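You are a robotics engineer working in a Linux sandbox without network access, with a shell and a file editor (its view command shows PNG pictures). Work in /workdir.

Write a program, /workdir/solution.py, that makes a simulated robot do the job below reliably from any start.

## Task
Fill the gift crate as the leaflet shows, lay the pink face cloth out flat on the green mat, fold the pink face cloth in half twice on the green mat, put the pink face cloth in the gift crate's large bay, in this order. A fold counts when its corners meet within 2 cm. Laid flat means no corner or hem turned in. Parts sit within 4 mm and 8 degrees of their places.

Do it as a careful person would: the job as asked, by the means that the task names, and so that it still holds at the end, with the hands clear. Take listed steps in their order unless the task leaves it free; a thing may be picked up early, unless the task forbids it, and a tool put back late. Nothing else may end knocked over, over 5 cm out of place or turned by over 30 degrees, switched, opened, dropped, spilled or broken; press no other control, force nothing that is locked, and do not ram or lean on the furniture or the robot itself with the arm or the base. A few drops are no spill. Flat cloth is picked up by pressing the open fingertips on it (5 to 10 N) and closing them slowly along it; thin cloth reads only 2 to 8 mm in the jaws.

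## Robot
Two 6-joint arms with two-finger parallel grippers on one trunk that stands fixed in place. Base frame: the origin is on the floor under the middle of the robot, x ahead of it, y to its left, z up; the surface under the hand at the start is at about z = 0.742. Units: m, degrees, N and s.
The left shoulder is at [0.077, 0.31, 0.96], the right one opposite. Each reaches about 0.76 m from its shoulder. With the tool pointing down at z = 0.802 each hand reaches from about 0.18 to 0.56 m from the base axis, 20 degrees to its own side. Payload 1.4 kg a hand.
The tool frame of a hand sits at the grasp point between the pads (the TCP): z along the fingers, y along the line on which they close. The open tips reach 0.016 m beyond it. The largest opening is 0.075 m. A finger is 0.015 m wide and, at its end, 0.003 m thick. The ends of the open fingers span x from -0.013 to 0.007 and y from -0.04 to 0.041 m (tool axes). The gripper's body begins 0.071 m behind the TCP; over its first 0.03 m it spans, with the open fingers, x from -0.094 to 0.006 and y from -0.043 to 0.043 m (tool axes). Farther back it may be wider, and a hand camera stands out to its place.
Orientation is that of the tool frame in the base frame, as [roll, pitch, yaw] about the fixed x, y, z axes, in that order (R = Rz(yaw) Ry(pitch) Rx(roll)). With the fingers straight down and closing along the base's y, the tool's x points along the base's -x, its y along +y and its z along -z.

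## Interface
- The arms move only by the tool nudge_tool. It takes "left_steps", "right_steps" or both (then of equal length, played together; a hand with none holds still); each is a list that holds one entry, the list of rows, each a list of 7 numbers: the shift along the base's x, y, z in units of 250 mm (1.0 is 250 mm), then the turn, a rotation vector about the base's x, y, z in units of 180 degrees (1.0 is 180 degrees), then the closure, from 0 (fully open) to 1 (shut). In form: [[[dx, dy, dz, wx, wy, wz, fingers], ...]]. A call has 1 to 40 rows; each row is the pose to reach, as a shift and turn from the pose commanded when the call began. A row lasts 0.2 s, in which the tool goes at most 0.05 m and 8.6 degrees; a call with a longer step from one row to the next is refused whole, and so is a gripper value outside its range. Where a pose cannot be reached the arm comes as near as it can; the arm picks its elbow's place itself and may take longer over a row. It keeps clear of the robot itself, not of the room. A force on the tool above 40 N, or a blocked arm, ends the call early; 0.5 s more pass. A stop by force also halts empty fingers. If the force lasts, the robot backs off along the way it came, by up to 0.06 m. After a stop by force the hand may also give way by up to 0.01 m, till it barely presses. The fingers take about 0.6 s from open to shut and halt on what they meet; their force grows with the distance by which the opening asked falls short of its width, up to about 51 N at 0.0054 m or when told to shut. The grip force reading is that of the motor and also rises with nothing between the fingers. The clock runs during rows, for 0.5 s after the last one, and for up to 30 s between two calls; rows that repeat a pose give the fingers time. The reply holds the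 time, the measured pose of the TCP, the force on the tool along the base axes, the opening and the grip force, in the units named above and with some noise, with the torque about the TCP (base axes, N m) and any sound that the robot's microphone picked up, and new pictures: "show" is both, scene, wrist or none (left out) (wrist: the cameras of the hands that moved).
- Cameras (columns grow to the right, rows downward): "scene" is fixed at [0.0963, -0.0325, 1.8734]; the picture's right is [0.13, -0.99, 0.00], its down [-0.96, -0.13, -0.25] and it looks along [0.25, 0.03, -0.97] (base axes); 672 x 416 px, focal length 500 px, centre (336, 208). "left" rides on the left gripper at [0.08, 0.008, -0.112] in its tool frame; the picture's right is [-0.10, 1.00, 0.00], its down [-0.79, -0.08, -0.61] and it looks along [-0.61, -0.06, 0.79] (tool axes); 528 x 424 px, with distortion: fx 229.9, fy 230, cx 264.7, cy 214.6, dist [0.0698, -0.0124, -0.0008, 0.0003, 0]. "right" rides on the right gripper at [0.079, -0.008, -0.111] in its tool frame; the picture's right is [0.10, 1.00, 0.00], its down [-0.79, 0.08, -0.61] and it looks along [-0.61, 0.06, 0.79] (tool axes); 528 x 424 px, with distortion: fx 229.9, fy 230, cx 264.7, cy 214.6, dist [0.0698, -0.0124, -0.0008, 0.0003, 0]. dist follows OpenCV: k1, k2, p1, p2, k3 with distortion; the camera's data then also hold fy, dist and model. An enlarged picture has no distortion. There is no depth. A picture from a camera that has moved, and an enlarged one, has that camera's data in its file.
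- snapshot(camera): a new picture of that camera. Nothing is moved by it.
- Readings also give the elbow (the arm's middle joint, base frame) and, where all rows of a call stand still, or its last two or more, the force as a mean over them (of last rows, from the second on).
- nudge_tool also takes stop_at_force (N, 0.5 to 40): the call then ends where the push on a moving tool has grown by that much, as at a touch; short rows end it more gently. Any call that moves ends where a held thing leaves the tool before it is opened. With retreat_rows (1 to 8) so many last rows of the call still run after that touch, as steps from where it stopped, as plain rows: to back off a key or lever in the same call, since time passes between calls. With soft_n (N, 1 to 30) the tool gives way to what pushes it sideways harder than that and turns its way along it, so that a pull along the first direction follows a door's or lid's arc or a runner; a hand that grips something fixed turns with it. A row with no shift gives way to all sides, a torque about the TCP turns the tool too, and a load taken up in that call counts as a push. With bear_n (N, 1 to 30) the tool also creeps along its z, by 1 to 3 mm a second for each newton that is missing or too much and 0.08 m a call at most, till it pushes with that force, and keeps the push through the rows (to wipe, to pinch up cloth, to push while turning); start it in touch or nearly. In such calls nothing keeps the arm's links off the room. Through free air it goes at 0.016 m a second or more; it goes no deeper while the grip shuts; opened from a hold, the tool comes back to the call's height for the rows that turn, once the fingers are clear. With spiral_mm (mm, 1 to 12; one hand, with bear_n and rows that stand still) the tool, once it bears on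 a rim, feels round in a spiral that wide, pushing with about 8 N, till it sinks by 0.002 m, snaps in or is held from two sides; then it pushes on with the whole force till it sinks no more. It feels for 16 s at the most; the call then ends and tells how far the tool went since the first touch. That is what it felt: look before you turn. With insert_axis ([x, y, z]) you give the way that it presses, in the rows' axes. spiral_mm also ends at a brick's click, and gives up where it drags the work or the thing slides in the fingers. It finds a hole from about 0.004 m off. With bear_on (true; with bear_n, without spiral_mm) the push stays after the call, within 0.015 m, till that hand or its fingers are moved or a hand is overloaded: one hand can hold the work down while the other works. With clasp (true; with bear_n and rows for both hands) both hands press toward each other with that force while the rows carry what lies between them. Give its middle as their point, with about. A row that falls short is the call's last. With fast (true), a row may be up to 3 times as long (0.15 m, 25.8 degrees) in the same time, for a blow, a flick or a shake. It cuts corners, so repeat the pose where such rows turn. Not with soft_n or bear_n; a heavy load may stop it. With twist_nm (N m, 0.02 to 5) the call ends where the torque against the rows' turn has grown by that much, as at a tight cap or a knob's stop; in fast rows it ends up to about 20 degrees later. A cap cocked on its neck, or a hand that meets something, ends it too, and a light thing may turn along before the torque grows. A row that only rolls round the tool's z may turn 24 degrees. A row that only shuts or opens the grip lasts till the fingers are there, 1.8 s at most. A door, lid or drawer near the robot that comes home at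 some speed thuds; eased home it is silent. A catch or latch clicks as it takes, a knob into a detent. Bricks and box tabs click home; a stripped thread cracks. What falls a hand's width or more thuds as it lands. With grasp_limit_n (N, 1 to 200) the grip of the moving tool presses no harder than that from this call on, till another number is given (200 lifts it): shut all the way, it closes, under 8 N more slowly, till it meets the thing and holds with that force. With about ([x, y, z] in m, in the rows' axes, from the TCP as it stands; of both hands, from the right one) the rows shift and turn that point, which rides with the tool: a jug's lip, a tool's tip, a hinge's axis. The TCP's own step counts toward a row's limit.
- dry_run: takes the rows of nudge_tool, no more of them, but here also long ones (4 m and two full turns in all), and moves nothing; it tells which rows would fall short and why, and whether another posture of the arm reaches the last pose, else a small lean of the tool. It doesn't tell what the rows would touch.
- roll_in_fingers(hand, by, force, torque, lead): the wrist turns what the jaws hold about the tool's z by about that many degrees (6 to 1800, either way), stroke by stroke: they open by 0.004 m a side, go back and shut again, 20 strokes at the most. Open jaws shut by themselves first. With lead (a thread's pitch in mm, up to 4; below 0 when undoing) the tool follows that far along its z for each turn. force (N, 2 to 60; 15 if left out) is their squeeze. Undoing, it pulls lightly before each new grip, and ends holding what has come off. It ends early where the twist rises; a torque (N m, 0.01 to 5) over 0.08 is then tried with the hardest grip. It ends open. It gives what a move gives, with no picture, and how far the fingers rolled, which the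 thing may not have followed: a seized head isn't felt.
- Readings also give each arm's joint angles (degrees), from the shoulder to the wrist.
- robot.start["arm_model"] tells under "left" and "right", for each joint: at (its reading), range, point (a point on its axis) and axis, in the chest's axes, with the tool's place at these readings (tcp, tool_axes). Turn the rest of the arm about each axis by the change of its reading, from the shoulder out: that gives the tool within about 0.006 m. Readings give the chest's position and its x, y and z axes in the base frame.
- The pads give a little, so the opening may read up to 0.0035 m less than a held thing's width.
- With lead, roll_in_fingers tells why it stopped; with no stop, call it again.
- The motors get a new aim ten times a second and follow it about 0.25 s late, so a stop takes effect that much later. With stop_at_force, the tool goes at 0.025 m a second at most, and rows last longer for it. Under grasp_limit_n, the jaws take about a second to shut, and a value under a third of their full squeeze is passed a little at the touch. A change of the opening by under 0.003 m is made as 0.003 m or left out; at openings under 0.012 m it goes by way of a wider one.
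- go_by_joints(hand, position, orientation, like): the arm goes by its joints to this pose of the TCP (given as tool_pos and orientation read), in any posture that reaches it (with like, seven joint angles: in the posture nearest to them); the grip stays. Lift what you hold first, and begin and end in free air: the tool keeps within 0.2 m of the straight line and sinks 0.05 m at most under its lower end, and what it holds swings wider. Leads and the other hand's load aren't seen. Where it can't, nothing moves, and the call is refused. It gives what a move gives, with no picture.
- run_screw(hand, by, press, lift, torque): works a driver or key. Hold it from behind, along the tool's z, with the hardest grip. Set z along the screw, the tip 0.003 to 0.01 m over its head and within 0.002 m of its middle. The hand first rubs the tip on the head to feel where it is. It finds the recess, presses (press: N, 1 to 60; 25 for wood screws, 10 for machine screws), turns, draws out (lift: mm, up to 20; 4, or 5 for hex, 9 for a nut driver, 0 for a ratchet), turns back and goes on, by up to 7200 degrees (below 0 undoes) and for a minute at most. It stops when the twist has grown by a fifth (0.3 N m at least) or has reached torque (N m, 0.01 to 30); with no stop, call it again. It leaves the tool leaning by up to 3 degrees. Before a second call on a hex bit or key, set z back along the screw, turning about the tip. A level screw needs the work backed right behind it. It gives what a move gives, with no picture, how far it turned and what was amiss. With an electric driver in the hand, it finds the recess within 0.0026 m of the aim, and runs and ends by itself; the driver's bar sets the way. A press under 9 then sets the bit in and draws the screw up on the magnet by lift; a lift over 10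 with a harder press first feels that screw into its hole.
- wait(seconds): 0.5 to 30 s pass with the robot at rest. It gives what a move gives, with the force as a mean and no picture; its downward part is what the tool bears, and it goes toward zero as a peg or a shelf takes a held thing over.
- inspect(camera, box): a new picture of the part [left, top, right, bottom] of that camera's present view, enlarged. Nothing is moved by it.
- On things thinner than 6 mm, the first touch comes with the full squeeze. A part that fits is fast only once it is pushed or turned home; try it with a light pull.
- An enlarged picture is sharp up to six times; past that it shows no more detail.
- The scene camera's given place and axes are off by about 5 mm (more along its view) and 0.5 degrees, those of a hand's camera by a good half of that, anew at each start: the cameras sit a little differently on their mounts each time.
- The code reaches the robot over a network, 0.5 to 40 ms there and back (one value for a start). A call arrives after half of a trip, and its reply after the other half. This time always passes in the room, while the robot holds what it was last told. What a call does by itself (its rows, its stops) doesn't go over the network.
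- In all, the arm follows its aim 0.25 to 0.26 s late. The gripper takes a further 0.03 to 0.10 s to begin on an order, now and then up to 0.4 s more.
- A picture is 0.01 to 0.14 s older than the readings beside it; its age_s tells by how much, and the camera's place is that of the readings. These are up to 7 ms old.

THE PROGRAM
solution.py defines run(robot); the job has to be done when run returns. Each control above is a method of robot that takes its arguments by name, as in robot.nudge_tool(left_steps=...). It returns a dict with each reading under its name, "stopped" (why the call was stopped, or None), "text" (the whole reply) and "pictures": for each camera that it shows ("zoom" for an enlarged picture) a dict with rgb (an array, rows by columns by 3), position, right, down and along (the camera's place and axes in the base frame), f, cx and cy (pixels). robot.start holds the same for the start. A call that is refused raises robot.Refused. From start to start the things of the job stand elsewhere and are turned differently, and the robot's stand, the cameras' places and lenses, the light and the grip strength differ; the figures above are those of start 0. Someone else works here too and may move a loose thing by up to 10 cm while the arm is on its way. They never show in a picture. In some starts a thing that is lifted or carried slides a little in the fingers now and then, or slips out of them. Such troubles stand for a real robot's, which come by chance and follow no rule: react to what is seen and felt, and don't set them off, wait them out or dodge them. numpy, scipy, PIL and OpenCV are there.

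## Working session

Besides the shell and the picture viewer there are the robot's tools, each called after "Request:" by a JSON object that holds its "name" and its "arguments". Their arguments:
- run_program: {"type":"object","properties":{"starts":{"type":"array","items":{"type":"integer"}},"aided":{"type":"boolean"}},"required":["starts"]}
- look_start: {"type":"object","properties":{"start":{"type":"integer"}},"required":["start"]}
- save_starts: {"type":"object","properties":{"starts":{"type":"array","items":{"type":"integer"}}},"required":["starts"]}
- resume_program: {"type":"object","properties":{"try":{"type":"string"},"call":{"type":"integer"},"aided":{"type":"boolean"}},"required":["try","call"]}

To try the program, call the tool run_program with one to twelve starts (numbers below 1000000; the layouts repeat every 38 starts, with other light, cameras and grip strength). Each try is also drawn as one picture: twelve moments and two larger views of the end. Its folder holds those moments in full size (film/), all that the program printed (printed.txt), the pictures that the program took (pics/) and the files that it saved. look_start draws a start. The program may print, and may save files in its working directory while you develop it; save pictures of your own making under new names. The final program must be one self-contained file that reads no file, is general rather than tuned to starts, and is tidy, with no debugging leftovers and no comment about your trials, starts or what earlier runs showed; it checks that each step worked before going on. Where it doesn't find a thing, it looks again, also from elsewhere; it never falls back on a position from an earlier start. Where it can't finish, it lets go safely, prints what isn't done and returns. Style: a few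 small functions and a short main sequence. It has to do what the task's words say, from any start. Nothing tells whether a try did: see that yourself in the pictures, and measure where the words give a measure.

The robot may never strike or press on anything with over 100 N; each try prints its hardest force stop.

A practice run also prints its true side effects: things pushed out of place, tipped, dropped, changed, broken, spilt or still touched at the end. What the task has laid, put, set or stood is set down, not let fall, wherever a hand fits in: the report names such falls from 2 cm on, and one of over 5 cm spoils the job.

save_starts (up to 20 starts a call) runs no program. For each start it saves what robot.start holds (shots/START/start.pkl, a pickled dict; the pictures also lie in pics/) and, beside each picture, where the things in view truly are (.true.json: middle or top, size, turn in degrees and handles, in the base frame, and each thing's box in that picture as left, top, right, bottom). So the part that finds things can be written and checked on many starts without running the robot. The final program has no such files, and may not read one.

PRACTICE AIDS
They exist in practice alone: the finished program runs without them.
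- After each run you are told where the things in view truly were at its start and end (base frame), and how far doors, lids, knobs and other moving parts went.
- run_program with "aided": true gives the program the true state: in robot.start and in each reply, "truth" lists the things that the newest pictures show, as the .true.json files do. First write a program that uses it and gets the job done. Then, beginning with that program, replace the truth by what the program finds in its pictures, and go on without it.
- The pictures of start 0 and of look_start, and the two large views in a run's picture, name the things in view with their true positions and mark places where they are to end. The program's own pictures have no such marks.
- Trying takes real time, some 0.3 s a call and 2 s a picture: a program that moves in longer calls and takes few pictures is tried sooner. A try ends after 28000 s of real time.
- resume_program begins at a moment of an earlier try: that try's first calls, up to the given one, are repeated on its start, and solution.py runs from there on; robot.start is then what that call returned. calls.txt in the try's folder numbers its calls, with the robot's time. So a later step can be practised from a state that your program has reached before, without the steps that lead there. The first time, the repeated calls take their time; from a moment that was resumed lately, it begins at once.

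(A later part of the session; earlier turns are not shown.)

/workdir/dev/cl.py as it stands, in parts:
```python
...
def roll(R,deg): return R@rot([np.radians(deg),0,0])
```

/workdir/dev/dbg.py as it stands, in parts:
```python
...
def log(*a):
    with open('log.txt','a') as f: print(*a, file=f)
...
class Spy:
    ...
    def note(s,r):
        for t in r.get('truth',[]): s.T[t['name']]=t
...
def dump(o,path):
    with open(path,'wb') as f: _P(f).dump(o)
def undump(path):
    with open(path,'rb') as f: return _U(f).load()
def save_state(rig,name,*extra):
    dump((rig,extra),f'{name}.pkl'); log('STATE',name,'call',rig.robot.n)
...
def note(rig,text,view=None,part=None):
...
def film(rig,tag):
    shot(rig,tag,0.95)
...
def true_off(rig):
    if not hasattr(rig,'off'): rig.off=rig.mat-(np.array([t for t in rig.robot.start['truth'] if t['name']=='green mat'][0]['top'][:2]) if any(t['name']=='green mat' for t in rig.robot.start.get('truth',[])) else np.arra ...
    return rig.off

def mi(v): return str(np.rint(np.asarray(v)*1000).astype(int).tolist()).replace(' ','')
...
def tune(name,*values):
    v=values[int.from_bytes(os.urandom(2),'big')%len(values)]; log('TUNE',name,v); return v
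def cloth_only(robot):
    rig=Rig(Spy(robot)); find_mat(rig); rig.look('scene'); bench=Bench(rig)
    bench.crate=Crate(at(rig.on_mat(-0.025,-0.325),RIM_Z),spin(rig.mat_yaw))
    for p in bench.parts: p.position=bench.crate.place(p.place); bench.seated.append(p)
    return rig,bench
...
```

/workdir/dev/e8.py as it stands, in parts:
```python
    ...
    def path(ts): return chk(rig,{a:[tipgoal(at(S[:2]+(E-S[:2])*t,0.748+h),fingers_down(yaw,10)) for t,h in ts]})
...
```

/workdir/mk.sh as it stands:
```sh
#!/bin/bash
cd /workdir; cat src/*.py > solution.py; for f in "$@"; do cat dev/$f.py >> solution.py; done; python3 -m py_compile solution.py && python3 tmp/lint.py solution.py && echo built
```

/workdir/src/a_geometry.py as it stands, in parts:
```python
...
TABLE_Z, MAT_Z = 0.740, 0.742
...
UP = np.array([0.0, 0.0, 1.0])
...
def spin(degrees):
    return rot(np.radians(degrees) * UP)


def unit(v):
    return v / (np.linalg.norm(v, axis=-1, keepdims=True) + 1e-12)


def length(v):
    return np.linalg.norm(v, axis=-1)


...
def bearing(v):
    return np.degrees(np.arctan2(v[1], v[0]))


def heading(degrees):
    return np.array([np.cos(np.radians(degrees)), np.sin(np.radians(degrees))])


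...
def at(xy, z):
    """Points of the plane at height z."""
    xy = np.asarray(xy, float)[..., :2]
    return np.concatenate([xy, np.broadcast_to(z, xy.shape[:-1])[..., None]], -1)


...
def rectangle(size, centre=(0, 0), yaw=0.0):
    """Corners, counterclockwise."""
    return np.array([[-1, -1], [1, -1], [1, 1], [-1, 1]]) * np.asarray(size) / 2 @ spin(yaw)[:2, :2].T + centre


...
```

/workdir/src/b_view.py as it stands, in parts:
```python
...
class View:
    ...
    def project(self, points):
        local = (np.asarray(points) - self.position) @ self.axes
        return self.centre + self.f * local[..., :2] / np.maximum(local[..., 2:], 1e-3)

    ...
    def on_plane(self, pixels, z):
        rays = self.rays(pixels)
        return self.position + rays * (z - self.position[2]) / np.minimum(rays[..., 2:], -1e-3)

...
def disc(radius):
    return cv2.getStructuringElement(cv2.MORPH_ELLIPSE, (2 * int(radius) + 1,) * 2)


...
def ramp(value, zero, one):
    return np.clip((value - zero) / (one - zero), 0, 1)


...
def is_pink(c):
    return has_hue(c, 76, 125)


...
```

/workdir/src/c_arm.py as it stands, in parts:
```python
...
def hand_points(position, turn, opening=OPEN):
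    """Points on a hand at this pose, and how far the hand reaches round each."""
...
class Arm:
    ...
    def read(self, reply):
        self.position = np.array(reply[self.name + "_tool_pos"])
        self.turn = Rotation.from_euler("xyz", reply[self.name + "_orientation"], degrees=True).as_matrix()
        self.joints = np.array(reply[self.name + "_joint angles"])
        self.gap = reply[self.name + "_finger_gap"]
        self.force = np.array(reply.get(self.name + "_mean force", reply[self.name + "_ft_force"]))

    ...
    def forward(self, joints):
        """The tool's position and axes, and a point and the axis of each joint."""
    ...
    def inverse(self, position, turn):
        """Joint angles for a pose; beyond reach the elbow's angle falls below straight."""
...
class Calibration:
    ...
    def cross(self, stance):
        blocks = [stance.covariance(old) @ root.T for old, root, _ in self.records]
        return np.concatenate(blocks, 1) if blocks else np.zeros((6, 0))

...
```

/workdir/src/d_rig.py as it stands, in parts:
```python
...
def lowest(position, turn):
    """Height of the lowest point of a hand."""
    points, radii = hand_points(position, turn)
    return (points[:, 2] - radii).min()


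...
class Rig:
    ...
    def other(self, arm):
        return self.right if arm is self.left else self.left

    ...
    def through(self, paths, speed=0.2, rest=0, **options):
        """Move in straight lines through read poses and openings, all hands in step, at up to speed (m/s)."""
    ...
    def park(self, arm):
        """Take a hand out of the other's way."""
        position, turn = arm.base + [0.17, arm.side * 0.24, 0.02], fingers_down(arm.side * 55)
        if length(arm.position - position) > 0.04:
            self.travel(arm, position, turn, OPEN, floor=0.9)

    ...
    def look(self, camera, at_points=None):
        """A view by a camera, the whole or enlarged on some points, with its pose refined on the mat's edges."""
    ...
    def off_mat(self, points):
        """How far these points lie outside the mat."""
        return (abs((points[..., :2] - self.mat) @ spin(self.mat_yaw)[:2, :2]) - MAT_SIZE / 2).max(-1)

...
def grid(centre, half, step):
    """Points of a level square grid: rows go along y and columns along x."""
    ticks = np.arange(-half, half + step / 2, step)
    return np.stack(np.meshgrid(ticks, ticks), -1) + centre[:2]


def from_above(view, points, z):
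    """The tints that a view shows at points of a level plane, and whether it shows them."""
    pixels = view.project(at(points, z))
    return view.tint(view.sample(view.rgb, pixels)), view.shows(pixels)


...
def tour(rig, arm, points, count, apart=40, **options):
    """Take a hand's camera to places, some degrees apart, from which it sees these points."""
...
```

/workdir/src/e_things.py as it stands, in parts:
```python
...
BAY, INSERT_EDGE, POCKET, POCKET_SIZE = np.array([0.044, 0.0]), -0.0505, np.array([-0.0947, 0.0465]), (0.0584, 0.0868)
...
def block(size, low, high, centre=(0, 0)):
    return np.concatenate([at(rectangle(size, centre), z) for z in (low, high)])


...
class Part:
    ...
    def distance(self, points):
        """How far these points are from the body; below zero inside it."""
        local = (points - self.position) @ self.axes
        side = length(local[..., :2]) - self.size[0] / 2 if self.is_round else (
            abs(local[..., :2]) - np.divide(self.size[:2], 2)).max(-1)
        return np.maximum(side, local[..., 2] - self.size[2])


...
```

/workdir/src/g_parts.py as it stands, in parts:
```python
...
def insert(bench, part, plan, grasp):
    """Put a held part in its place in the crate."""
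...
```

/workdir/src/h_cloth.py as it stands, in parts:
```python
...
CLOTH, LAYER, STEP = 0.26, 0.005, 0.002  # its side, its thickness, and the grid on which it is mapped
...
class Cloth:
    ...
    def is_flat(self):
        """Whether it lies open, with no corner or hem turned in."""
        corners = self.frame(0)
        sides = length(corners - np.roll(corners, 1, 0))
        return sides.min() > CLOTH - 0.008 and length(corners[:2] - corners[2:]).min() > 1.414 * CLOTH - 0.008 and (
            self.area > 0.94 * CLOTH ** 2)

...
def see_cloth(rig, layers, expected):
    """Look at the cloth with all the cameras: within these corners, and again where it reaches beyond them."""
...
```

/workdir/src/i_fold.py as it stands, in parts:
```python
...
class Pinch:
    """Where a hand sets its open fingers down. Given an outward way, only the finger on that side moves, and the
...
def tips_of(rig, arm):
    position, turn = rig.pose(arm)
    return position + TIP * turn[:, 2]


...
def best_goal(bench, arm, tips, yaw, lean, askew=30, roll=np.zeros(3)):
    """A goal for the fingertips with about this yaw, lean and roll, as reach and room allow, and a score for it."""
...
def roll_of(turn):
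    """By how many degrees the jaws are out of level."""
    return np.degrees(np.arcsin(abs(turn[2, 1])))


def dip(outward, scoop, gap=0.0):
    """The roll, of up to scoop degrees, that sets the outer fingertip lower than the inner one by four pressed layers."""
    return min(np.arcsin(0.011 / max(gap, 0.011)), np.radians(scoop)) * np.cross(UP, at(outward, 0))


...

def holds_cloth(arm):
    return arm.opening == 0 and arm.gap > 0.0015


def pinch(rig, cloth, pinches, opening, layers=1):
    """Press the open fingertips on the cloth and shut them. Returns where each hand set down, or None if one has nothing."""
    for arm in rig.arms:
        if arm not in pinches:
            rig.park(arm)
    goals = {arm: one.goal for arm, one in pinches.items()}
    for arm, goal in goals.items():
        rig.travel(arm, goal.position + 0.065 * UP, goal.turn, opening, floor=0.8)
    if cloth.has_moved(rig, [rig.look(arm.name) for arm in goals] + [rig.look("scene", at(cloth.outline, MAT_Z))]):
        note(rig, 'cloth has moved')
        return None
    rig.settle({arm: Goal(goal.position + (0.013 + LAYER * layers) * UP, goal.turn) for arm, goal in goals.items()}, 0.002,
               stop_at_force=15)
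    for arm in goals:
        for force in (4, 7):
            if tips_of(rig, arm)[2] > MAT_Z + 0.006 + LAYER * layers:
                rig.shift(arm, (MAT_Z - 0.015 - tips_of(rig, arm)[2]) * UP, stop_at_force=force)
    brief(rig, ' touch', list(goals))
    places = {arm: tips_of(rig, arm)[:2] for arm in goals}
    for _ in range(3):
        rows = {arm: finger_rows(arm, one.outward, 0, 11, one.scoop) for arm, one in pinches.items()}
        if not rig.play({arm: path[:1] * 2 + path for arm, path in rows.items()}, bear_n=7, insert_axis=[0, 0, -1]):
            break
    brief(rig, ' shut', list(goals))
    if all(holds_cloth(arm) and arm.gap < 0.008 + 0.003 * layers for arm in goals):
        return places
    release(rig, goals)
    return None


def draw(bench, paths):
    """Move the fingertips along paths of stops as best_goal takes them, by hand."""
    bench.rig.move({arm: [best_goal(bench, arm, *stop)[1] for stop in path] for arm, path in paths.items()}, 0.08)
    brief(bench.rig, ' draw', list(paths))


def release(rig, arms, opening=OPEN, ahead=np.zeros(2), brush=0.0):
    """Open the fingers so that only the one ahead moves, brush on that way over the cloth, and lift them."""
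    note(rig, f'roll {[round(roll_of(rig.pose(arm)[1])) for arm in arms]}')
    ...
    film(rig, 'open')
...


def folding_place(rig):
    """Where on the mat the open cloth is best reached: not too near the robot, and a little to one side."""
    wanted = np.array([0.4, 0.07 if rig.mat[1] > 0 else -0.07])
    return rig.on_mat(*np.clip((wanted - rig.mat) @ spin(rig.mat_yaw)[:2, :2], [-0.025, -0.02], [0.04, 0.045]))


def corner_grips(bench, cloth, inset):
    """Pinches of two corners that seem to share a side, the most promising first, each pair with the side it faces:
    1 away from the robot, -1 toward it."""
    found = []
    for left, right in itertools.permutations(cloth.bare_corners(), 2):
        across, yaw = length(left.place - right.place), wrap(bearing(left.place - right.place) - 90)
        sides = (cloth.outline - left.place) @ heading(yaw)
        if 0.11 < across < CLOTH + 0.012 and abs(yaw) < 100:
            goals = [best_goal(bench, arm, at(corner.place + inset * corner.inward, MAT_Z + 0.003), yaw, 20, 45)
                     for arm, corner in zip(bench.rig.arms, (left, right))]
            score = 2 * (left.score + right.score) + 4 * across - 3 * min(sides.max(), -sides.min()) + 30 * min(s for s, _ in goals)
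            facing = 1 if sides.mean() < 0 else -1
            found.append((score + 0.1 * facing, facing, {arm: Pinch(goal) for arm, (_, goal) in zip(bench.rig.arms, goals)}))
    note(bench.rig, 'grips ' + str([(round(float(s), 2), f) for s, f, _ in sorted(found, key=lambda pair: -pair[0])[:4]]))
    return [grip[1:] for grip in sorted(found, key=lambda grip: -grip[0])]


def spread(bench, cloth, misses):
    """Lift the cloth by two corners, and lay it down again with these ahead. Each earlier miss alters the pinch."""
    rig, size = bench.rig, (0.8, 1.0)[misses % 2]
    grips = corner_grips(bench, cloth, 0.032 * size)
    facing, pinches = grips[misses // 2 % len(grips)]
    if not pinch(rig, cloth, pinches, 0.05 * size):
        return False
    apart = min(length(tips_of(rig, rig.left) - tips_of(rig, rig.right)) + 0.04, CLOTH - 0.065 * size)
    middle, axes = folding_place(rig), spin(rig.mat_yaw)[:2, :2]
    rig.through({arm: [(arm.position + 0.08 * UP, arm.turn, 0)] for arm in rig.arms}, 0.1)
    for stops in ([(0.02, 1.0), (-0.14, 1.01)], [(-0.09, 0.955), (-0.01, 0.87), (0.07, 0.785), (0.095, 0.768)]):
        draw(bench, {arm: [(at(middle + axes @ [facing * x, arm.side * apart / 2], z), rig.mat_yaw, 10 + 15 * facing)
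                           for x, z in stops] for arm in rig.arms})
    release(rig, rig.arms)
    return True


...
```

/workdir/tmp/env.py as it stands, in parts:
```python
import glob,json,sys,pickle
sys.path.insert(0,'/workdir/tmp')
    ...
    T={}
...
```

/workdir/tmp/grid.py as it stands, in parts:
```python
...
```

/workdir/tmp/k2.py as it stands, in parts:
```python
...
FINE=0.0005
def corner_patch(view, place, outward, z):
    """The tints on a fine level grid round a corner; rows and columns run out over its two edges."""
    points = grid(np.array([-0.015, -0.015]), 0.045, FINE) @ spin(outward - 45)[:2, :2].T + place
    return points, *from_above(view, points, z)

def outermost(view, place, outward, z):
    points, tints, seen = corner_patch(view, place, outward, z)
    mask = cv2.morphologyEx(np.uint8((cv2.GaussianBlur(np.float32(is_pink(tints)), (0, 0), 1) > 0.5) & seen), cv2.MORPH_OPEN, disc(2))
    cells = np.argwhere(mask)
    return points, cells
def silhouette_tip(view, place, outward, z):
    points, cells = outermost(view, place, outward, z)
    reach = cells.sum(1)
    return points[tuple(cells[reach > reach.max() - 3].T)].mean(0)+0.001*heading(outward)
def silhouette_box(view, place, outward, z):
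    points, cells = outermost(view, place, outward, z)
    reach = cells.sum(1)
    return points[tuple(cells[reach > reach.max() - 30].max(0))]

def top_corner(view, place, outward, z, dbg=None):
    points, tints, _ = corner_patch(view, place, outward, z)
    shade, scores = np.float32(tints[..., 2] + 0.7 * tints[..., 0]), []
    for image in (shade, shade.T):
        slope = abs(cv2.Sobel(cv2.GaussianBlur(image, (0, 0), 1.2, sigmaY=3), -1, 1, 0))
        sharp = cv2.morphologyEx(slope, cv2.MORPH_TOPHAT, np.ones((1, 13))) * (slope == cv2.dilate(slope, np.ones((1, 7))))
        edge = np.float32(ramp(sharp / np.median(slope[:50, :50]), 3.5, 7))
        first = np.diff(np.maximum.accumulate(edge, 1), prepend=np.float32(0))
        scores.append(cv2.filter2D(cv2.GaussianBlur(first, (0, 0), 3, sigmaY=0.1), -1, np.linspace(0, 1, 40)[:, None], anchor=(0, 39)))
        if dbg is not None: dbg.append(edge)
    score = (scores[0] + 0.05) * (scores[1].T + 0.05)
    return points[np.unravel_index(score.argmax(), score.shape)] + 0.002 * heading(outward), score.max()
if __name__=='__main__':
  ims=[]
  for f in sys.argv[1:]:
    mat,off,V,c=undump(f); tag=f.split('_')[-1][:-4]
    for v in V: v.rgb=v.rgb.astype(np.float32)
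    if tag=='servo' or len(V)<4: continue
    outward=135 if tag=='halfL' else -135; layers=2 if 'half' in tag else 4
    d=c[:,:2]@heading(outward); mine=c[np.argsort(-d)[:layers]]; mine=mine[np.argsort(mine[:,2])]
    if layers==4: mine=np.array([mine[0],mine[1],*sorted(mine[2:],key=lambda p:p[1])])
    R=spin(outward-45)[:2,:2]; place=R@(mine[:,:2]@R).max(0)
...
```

```bash
cd /workdir; cp src/i_fold.py tmp/i_fold_037.py; cp src/h_cloth.py tmp/h_cloth_037.py; python3 - <<'E'
p='src/h_cloth.py'; s=open(p).read()
s+='''

def corner_patch(view, place, outward, z):
    """A fine level grid round a corner, whose rows and columns run out over its two edges, and what a view shows there."""
    points = grid(np.array([-0.015, -0.015]), 0.045, 0.0005) @ spin(outward - 45)[:2, :2].T + place
    return points, *from_above(view, points, z)


def outer_corner(view, place, outward, z, within):
    """The corner of the box round all the cloth that reaches within this distance of its farthest tip."""
    points, tints, seen = corner_patch(view, place, outward, z)
    pink = np.uint8(seen & (cv2.GaussianBlur(np.float32(is_pink(tints)), (0, 0), 1) > 0.5))
    cells = np.argwhere(cv2.morphologyEx(pink, cv2.MORPH_OPEN, disc(2)))
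    if not len(cells):
        return points[0, 0]
    return points[tuple(cells[cells.sum(1) >= cells.sum(1).max() - 2000 * within].max(0))]


def top_corner(view, place, outward, z):
    """The corner of the uppermost sheet: where the first sharp edges meet, as one goes outward from its middle."""
    points, tints, _ = corner_patch(view, place, outward, z)
    shade, scores = np.float32(tints[..., 2] + 0.7 * tints[..., 0]), []
    for image in (shade, shade.T):
        slope = abs(cv2.Sobel(cv2.GaussianBlur(image, (0, 0), 1.2, sigmaY=3), -1, 1, 0))
        sharp = cv2.morphologyEx(slope, cv2.MORPH_TOPHAT, np.ones((1, 13))) * (slope == cv2.dilate(slope, np.ones((1, 7))))
        edges = np.float32(ramp(sharp / (np.median(slope[:50, :50]) + 1e-6), 3.5, 7))
        first = cv2.GaussianBlur(np.diff(np.maximum.accumulate(edges, 1), prepend=np.float32(0)), (0, 0), 3, sigmaY=0.1)
        scores.append(0.05 + cv2.filter2D(first, -1, np.linspace(0, 1, 40)[:, None], anchor=(0, 39)))
    return points[np.unravel_index((scores[0] * scores[1].T).argmax(), shade.shape)]


@dataclass
class Stack:
    """Corners that lie on one another: the lowest and the uppermost, the way out from them, and how far they are apart."""
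    corners: np.ndarray
    outward: float
    spread: float = 0.0

    @property
    def middle(self):
        return self.corners[:, :2].mean(0)

    def slide(self, view):
        """How far this view shows them to have slid."""
        axes, z = spin(self.outward - 45)[:2, :2], self.corners[0, 2]
        expected = axes @ (view.on_plane(view.project(self.corners), z)[:, :2] @ axes).max(0)
        slid = outer_corner(view, expected, self.outward, z, 0.012) - expected
        return slid * (length(slid) < 0.035)


def see_stack(rig, place, outward, layers):
    """Measure the corners near a place: from straight above, and aslant from outside, which shows the lowest."""
    arm = min(rig.arms, key=lambda arm: arm.distance(place))
    region, views = block((0.11, 0.11), MAT_Z, 0.77, place - 0.015 * heading(outward)), []
    rig.park(rig.other(arm))
    for sight in (-UP, unit(at(-heading(outward), -1))):
        for _ in tour(rig, arm, region, 1, distances=(0.22, 0.26, 0.3, 0.36), along=3 * sight):
            rig.look(arm.name)
            views.append(rig.look(arm.name, region))
    low = MAT_Z + (0.003 if rig.off_mat(place) < 0 else 0.006)
    high = low + 0.0065 * layers
    found = np.array([outer_corner(views[-1], place, outward, low, 0.0015), top_corner(views[0], place, outward, high),
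                      outer_corner(views[0], place, outward, (low + high) / 2, 0.012) - 0.002 * heading(outward)])
    stack = Stack(at(found[:2], np.array([low, high])), outward, length(found[:layers, None] - found[:layers]).max())
    note_stack(rig, stack, found, layers, place, views)
    return stack
'''
open(p,'w').write(s)

p='src/i_fold.py'; s=open(p).read()
s=s.replace('''def pinch(rig, cloth, pinches, opening, layers=1):
    """Press the open fingertips on the cloth and shut them. Returns where each hand set down, or None if one has nothing."""''',
'''def pinch(rig, cloth, pinches, opening, layers=1, gaps=(0.0015, 0.011)):
    """Press the open fingertips on the cloth and shut them. Returns where each hand set down, or None unless all end
    between these gaps."""''')
s=s.replace("if all(holds_cloth(arm) and arm.gap < 0.008 + 0.003 * layers for arm in goals):","if all(arm.opening == 0 and gaps[0] < arm.gap < gaps[1] for arm in goals):")
s=s.replace('''def holds_cloth(arm):
    return arm.opening == 0 and arm.gap > 0.0015


''','')
s=s.replace('''    wanted = np.array([0.4, 0.07 if rig.mat[1] > 0 else -0.07])
''','''    wanted = np.array([0.395 - 0.25 * max(abs(rig.mat[1]) - 0.15, 0), 0.07 if rig.mat[1] > 0 else -0.07])
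''')
s=s.replace('''def corner_grips(bench, cloth, inset):''','''def arms_apart(goals):
    """The room between the two arms with their hands at these goals."""
    bodies = []
    for arm, goal in goals.items():
        points, radii = hand_points(goal.position, goal.turn)
        elbow, wrist = (line[0] for line in arm.forward(arm.inverse(goal.position, goal.turn))[2][2:4])
        bodies.append((np.r_[points, np.linspace(elbow, wrist, 8)], np.r_[radii, [0.05] * 8]))
    (one, one_radii), (two, two_radii) = bodies
    return (length(one[:, None] - two) - one_radii[:, None] - two_radii).min()


def corner_grips(bench, cloth, inset):''')
s=s.replace('''            goals = [best_goal(bench, arm, at(corner.place + inset * corner.inward, MAT_Z + 0.003), yaw, 20, 45)
                     for arm, corner in zip(bench.rig.arms, (left, right))]
            score = 2 * (left.score + right.score) + 4 * across - 3 * min(sides.max(), -sides.min()) + 30 * min(s for s, _ in goals)
            facing = 1 if sides.mean() < 0 else -1
            found.append((score + 0.1 * facing, facing, {arm: Pinch(goal) for arm, (_, goal) in zip(bench.rig.arms, goals)}))
''','''            eases, goals = zip(*(best_goal(bench, arm, at(corner.place + inset * corner.inward, MAT_Z + 0.003), yaw, 20, 45)
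                                 for arm, corner in zip(bench.rig.arms, (left, right))))
            goals = dict(zip(bench.rig.arms, goals))
            ease, facing = min(*eases, arms_apart(goals) - 0.03), 1 if sides.mean() < 0 else -1
            score = 2 * (left.score + right.score) + 4 * across - 3 * min(sides.max(), -sides.min()) + 30 * ease - abs(yaw) / 400
            if ease > -0.012:
                found.append((score + 0.1 * facing, facing, {arm: Pinch(goal) for arm, goal in goals.items()}))
''')
a=s.index('def spread(')
s=s[:a]+'''def shake_out(bench, cloth, misses):
    """Lift the tangled or badly folded cloth by one sheet near a corner till it hangs, and draw it out over the mat."""
    rig, frame = bench.rig, cloth.frame(bench.rig.mat_yaw)
    place = frame[0] + (0.042 + 0.006 * (misses % 3)) * unit(cloth.middle - frame[0])
    ways = [(*best_goal(bench, arm, at(place, MAT_Z + 0.008), rig.mat_yaw, 10, 60), arm) for arm in rig.arms]
    _, goal, arm = max(ways, key=lambda way: way[0] - 0.01 * way[2].distance(place))
    if not pinch(rig, cloth, {arm: Pinch(goal)}, 0.04, 2, (0.0015, 0.005 + 0.0007 * misses)):
        return None
    middle, start = folding_place(rig), tips_of(rig, arm)
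    way = heading(rig.mat_yaw + 50 * arm.side)
    stops = [start + 0.1 * UP, at(start, 1.0), at(middle - 0.13 * way, 1.08), at(middle - 0.1 * way, 0.99),
             at(middle + 0.03 * way, 0.85), at(middle + 0.13 * way, 0.768)]
    for leg in (stops[:3], stops[3:]):
        draw(bench, {arm: [(tips, rig.mat_yaw, 20) for tips in leg]})
        film(rig, 'shake')
    release(rig, [arm])
    return rectangle((0.3, 0.3), middle)


def spread(bench, cloth, misses):
    """Lift the cloth by two corners, and lay it down again with these ahead. Each earlier miss alters the pinch."""
    rig, size = bench.rig, (0.8, 1.0)[misses % 2]
    grips = corner_grips(bench, cloth, 0.032 * size)[misses // 2:]
    if not grips:
        return shake_out(bench, cloth, misses)
    facing, pinches = grips[0]
    if not pinch(rig, cloth, pinches, 0.05 * size):
        return None
    apart = min(length(tips_of(rig, rig.left) - tips_of(rig, rig.right)) + 0.04, CLOTH - 0.065 * size)
    middle, axes = folding_place(rig), spin(rig.mat_yaw)[:2, :2]
    rig.through({arm: [(arm.position + 0.08 * UP, arm.turn, 0)] for arm in rig.arms}, 0.1)
    for stops in ([(0.02, 1.0), (-0.14, 1.01)], [(-0.09, 0.955), (-0.01, 0.87), (0.07, 0.785), (0.095, 0.768)]):
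        draw(bench, {arm: [(at(middle + axes @ [facing * x, arm.side * apart / 2], z), rig.mat_yaw, 10 + 15 * facing)
                           for x, z in stops] for arm in rig.arms})
    release(rig, rig.arms)
    return rectangle((CLOTH + 0.02, CLOTH + 0.02), middle, rig.mat_yaw)


def edge_pinch(bench, arm, edge, outward, depth, opening, yaw, lean, scoop=0.0):
    """A pinch with one finger at this depth from an edge, and the other pushing the edge toward it from outside."""
    tips = at(edge + (opening / 2 - depth) * outward, MAT_Z + 0.003)
    goal = best_goal(bench, arm, tips, yaw, lean, 15, dip(outward, scoop, opening))[1]
    across = unit(goal.turn[:2, 1]) * np.sign(goal.turn[:2, 1] @ outward)
    goal.position[:2] += opening / 2 * (across - outward)
    return Pinch(goal, across, scoop)


def turn_over(bench, cloth, pinches, opening, layers, start, end, watched, allowance):
    """Pinch an edge and lay it over so that the point start comes onto end. Each hand watches a corner that stays."""
    rig, back = bench.rig, unit(start - end)
    places = pinch(rig, cloth, pinches, opening, layers)
    if not places:
        return False
    firsts, lasts = {arm: tips_of(rig, arm)[:2] for arm in pinches}, {}
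    for arm, one in pinches.items():
        held = places[arm] - opening / 2 * one.outward - start
        lasts[arm] = end + held + (allowance - 2 * held @ back) * back
    low = 0.012 + 0.01 * layers
    for leg in ([(0.04, 0.03, 0), (0.2, 0.07, 0), (0.5, 0.09, 0), (0.72, 0.068, 15)], [(0.9, low + 0.012, 35), (1.0, low, 40)]):
        draw(bench, {arm: [(at(firsts[arm] + share * (lasts[arm] - firsts[arm]), MAT_Z + height),
                            bearing(np.cross(at(back, 0), UP) * np.sign(np.cross(at(back, 0), UP) @ -one.goal.turn[:, 0])), 15,
                            15 * (layers == 1), dip(-back, roll)) for share, height, roll in leg] for arm, one in pinches.items()})
        for arm in pinches if leg[0][0] < 0.5 else []:
            slid = watched[arm].slide(rig.look(arm.name))
            note_slide(rig, arm, watched[arm], slid)
            lasts[arm] += slid
    film(rig, f'fold{layers}')
    release(rig, pinches, 0.05, -back, 0.03)
    return True


def fold_toward_robot(bench, cloth, _misses):
    """Fold the open cloth's far corners onto its near ones, with both hands."""
    rig, corners = bench.rig, cloth.frame(bench.rig.mat_yaw)
    far, near = corners[[1, 2]].mean(0), corners[[0, 3]].mean(0)
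    yaw = bearing(far - near)
    pinches = {arm: edge_pinch(bench, arm, corner + 0.014 * heading(yaw - 90 * arm.side), heading(yaw + 15 * arm.side),
                               0.032, 0.04, yaw - 75 * arm.side, 20) for arm, corner in zip(rig.arms, corners[[2, 1]])}
    watched = {arm: Stack(at(corners[[i]], MAT_Z + 0.003), yaw + 135 * arm.side) for arm, i in zip(rig.arms, (3, 0))}
    if not turn_over(bench, cloth, pinches, 0.04, 1, far, near + 0.008 * heading(yaw - 90), watched, 0.001):
        return None
    return (corners + corners[[0, 0, 3, 3]]) / 2


def fold_to_the_right(bench, cloth, _misses):
    """Fold the halved cloth's left pair of corners onto its right one, with the hand that reaches both better."""
    (right, left), corners = cloth.stacks, cloth.frame(bench.rig.mat_yaw)
    outward = unit(left.corners[0, :2] - right.corners[0, :2])
    yaw = bearing(outward) - 90
    edge = left.corners[0, :2] + 0.045 * heading(yaw)
    arm = min(bench.rig.arms, key=lambda arm: max(arm.distance(edge), arm.distance(edge - 0.22 * outward)))
    one = edge_pinch(bench, arm, edge, outward, 0.039, 0.046, yaw, 10, 4)
    if not turn_over(bench, cloth, {arm: one}, 0.046, 2, left.middle, right.middle, {arm: right}, -0.003):
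        return None
    return (corners + corners[[0, 1, 1, 0]]) / 2


def put_in_bay(bench, cloth, _misses):
    """Take the folded cloth by its open edge, and lay it in the crate's large bay."""
    rig, arm, crate, corners = bench.rig, bench.rig.right, bench.crate, cloth.frame(bench.rig.mat_yaw)
    outward, ahead = unit(corners[:2].mean(0) - corners[2:].mean(0)), -crate.axes[:2, 1]
    yaw, last_yaw = bearing(outward) + 90, bearing(ahead) + 90
    aside = tune('aside', 0.0, -0.02)
    edge = corners[:2].mean(0) + aside * heading(yaw)
    way = [crate.place(at(BAY + [aside, y], z))
           for y, z in [(0.03, 0.89 - aside), (0.03, 0.84), (0.018, 0.8), (-0.003, 0.772), (-0.012, 0.759)]]
    scoop = min(roll_of(best_goal(bench, arm, tips, turned, 5, 0, dip(side, 30))[1].turn)
                for tips, turned, side in ((at(edge - 0.045 * outward, MAT_Z + 0.011), yaw, outward), (way[-1], last_yaw, ahead)))
    note(rig, f'scoop {scoop:.0f}')
    if not pinch(rig, cloth, {arm: edge_pinch(bench, arm, edge, outward, 0.05, 0.06, yaw, 5, scoop)}, 0.06, 4, (0.0095, 0.02)):
        return None
    start = tips_of(rig, arm)
    lift = [start + 0.04 * UP, start + at(-0.04 * outward, 0.12), at([way[0][0], start[1]], way[0][2])]
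    draw(bench, {arm: [(tips, yaw, 5, 0, dip(outward, scoop)) for tips in lift]})
    film(rig, 'hang')
    for leg in (way[:2], way[2:]):
        rig.look(arm.name)
        draw(bench, {arm: [(tips, last_yaw, 5, 0, dip(ahead, scoop)) for tips in leg]})
    film(rig, 'bay')
    release(rig, [arm], 0.055, ahead)
    return rectangle((CLOTH / 2, CLOTH / 2), crate.place(at(BAY, 0))[:2], last_yaw)


def fold_error(rig, cloth, layers):
    """How far apart the corners of the folded cloth are that should meet. They are kept in cloth.stacks."""
    corners = cloth.frame(rig.mat_yaw)
    sides = length(corners - np.roll(corners, 1, 0))
    if abs(sides - CLOTH / np.array([layers / 2, 2] * 2)).max() > 0.03:
        return CLOTH
    yaw = bearing(corners[3] - corners[0]) - 90
    cloth.stacks = [see_stack(rig, corners[i], yaw + turn, layers) for i, turn in ((0, -135), (3, 135))[:4 // layers]]
    return max(stack.spread for stack in cloth.stacks)
'''
open(p,'w').write(s)
E
cat >> dev/dbg.py <<'E'
def true_c(rig): return np.array(rig.robot.T['pink face cloth']['own_corners'])+np.r_[true_off(rig),0]
def note_stack(rig,stack,found,layers,place,views):
    out=f'{rig.robot.n:3d} STACK {layers} {stack.outward:.0f} spread {stack.spread*1000:.0f}'
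    if 'pink face cloth' in rig.robot.T:
        c=true_c(rig); m=c[np.argsort(length(c[:,:2]-place))[:layers]]; m=m[np.argsort(m[:,2])]
        if layers==4: m=np.array([m[0],m[1],*sorted(m[2:],key=lambda p:p[1])])
        out+=f' true {length(m[:,None,:2]-m[:,:2]).max()*1000:.0f} bot {mi(found[0]-m[0,:2])} top {mi(found[1]-m[-1,:2])}'
        dump((place,stack.outward,layers,rig.off_mat(place),[replace(v,rgb=v.rgb.astype(np.uint8)) for v in views],m),f'k{rig.robot.n:03d}.pkl')
    log(out)
def note_slide(rig,arm,stack,slid):
    out=f' slid {arm.name[0]} {mi(slid)}'
    if 'pink face cloth' in rig.robot.T:
        c=true_c(rig); m=c[np.argsort(length(c[:,:2]-stack.middle))[:len(stack.corners)]]; out+=f' true {mi(m[:,:2].mean(0)-stack.middle)}'
    log(out)
E
cat > dev/c4.py <<'E'
@guarded
def run(robot):
    rig,bench=cloth_only(robot); expected=rectangle((0.25,0.3),rig.mat); misses=0; stage=0; cycles=0; spreads=0
    for i in range(26):
        layers=(1,1,2,4,4)[stage]
        cloth=see_cloth(rig,layers,expected)
        if stage<2: stage=int(cloth.is_flat() and length(cloth.middle-folding_place(rig))<0.035)
        elif fold_error(rig,cloth,layers)>0.035: stage=-1
        if stage==0 and spreads>=3 and cloth.area<0.85*CLOTH**2: stage=-1
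        save_state(rig,f'st{rig.robot.n}',bench,cloth); log('STAGE',stage)
        if stage==4:
            cycles+=1; stage=-1
            if cycles==2: return
        while True:
            r=(spread,fold_toward_robot,fold_to_the_right,put_in_bay,shake_out)[stage](bench,cloth,misses)
            if r is not None or stage>=0 or misses>8: break
            misses+=1; cloth=see_cloth(rig,layers,cloth.frame(0))
        if r is None: misses+=1; expected=cloth.frame(0); stage=max(stage,0)
        else: misses=0; expected=r; spreads=spreads+1 if stage==0 else 0; stage+=1
E
./mk.sh dbg c4; grep -n "^def at" -A5 src/a_geometry.py; grep -n "^def block" -A4 src/*.py
```

```text
built
60:def at(xy, z):
61-    """Points of the plane at height z."""
62-    xy = np.asarray(xy, float)[..., :2]
63-    return np.concatenate([xy, np.broadcast_to(z, xy.shape[:-1])[..., None]], -1)
64-
65-
src/e_things.py:10:def block(size, low, high, centre=(0, 0)):
src/e_things.py-11-    return np.concatenate([at(rectangle(size, centre), z) for z in (low, high)])
src/e_things.py-12-
src/e_things.py-13-
src/e_things.py-14-def bevelled(size, low, high, centre=(0, 0), bevel=0.0011):
```

```bash
cd /workdir; cat > tmp/k3.py <<'E'
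import sys; sys.path.insert(0,'tmp')
from env import *
for s in (23,9,17):
    rig,(bench,cloth)=undump(f'runs/037_start{s}/bay.pkl')
    for xy in ([0.3,-0.24],[0.3,-0.49],[0.45,-0.45],[0.35,-0.64],[0.32,0.15],[0.32,-0.15]):
        o=[]
        for z in (1.0,1.05,1.1,1.14):
            e,g=best_goal(bench,rig.right,at(xy,z),rig.mat_yaw,20,30); o.append(f'{z}: {e*1000:.0f}/{np.degrees(np.arccos(-g.turn[2,2])):.0f}')
        print(xy,*o)
    break
print(rig.right.limits)
E
python3 tmp/k3.py
```

```text
[0.3, -0.24] 1.0: 6/20 1.05: 6/20 1.1: 5/30 1.14: 5/40
[0.3, -0.49] 1.0: 6/20 1.05: 6/20 1.1: 5/30 1.14: 5/40
[0.45, -0.45] 1.0: 6/20 1.05: 6/25 1.1: 5/35 1.14: 5/40
[0.35, -0.64] 1.0: 6/25 1.05: 5/35 1.1: 4/40 1.14: 4/45
[0.32, 0.15] 1.0: 4/35 1.05: 4/45 1.1: -7/45 1.14: -16/45
[0.32, -0.15] 1.0: 6/20 1.05: 6/20 1.1: 5/30 1.14: 5/40
[[-148.  173.]
 [ -88.  118.]
 [   0.    0.]
 [   2.  175.]
 [ -88.   88.]
 [   2.  178.]
 [-118.  118.]]
```

```bash
cd /workdir; sed -i 's/at(start, 1.0), at(middle - 0.13 \* way, 1.08), at(middle - 0.1 \* way, 0.99)/at(start, 1.12), at(middle - 0.13 * way, 1.11), at(middle - 0.1 * way, 0.99)/' src/i_fold.py; ./mk.sh dbg c4
```

```text
built
```

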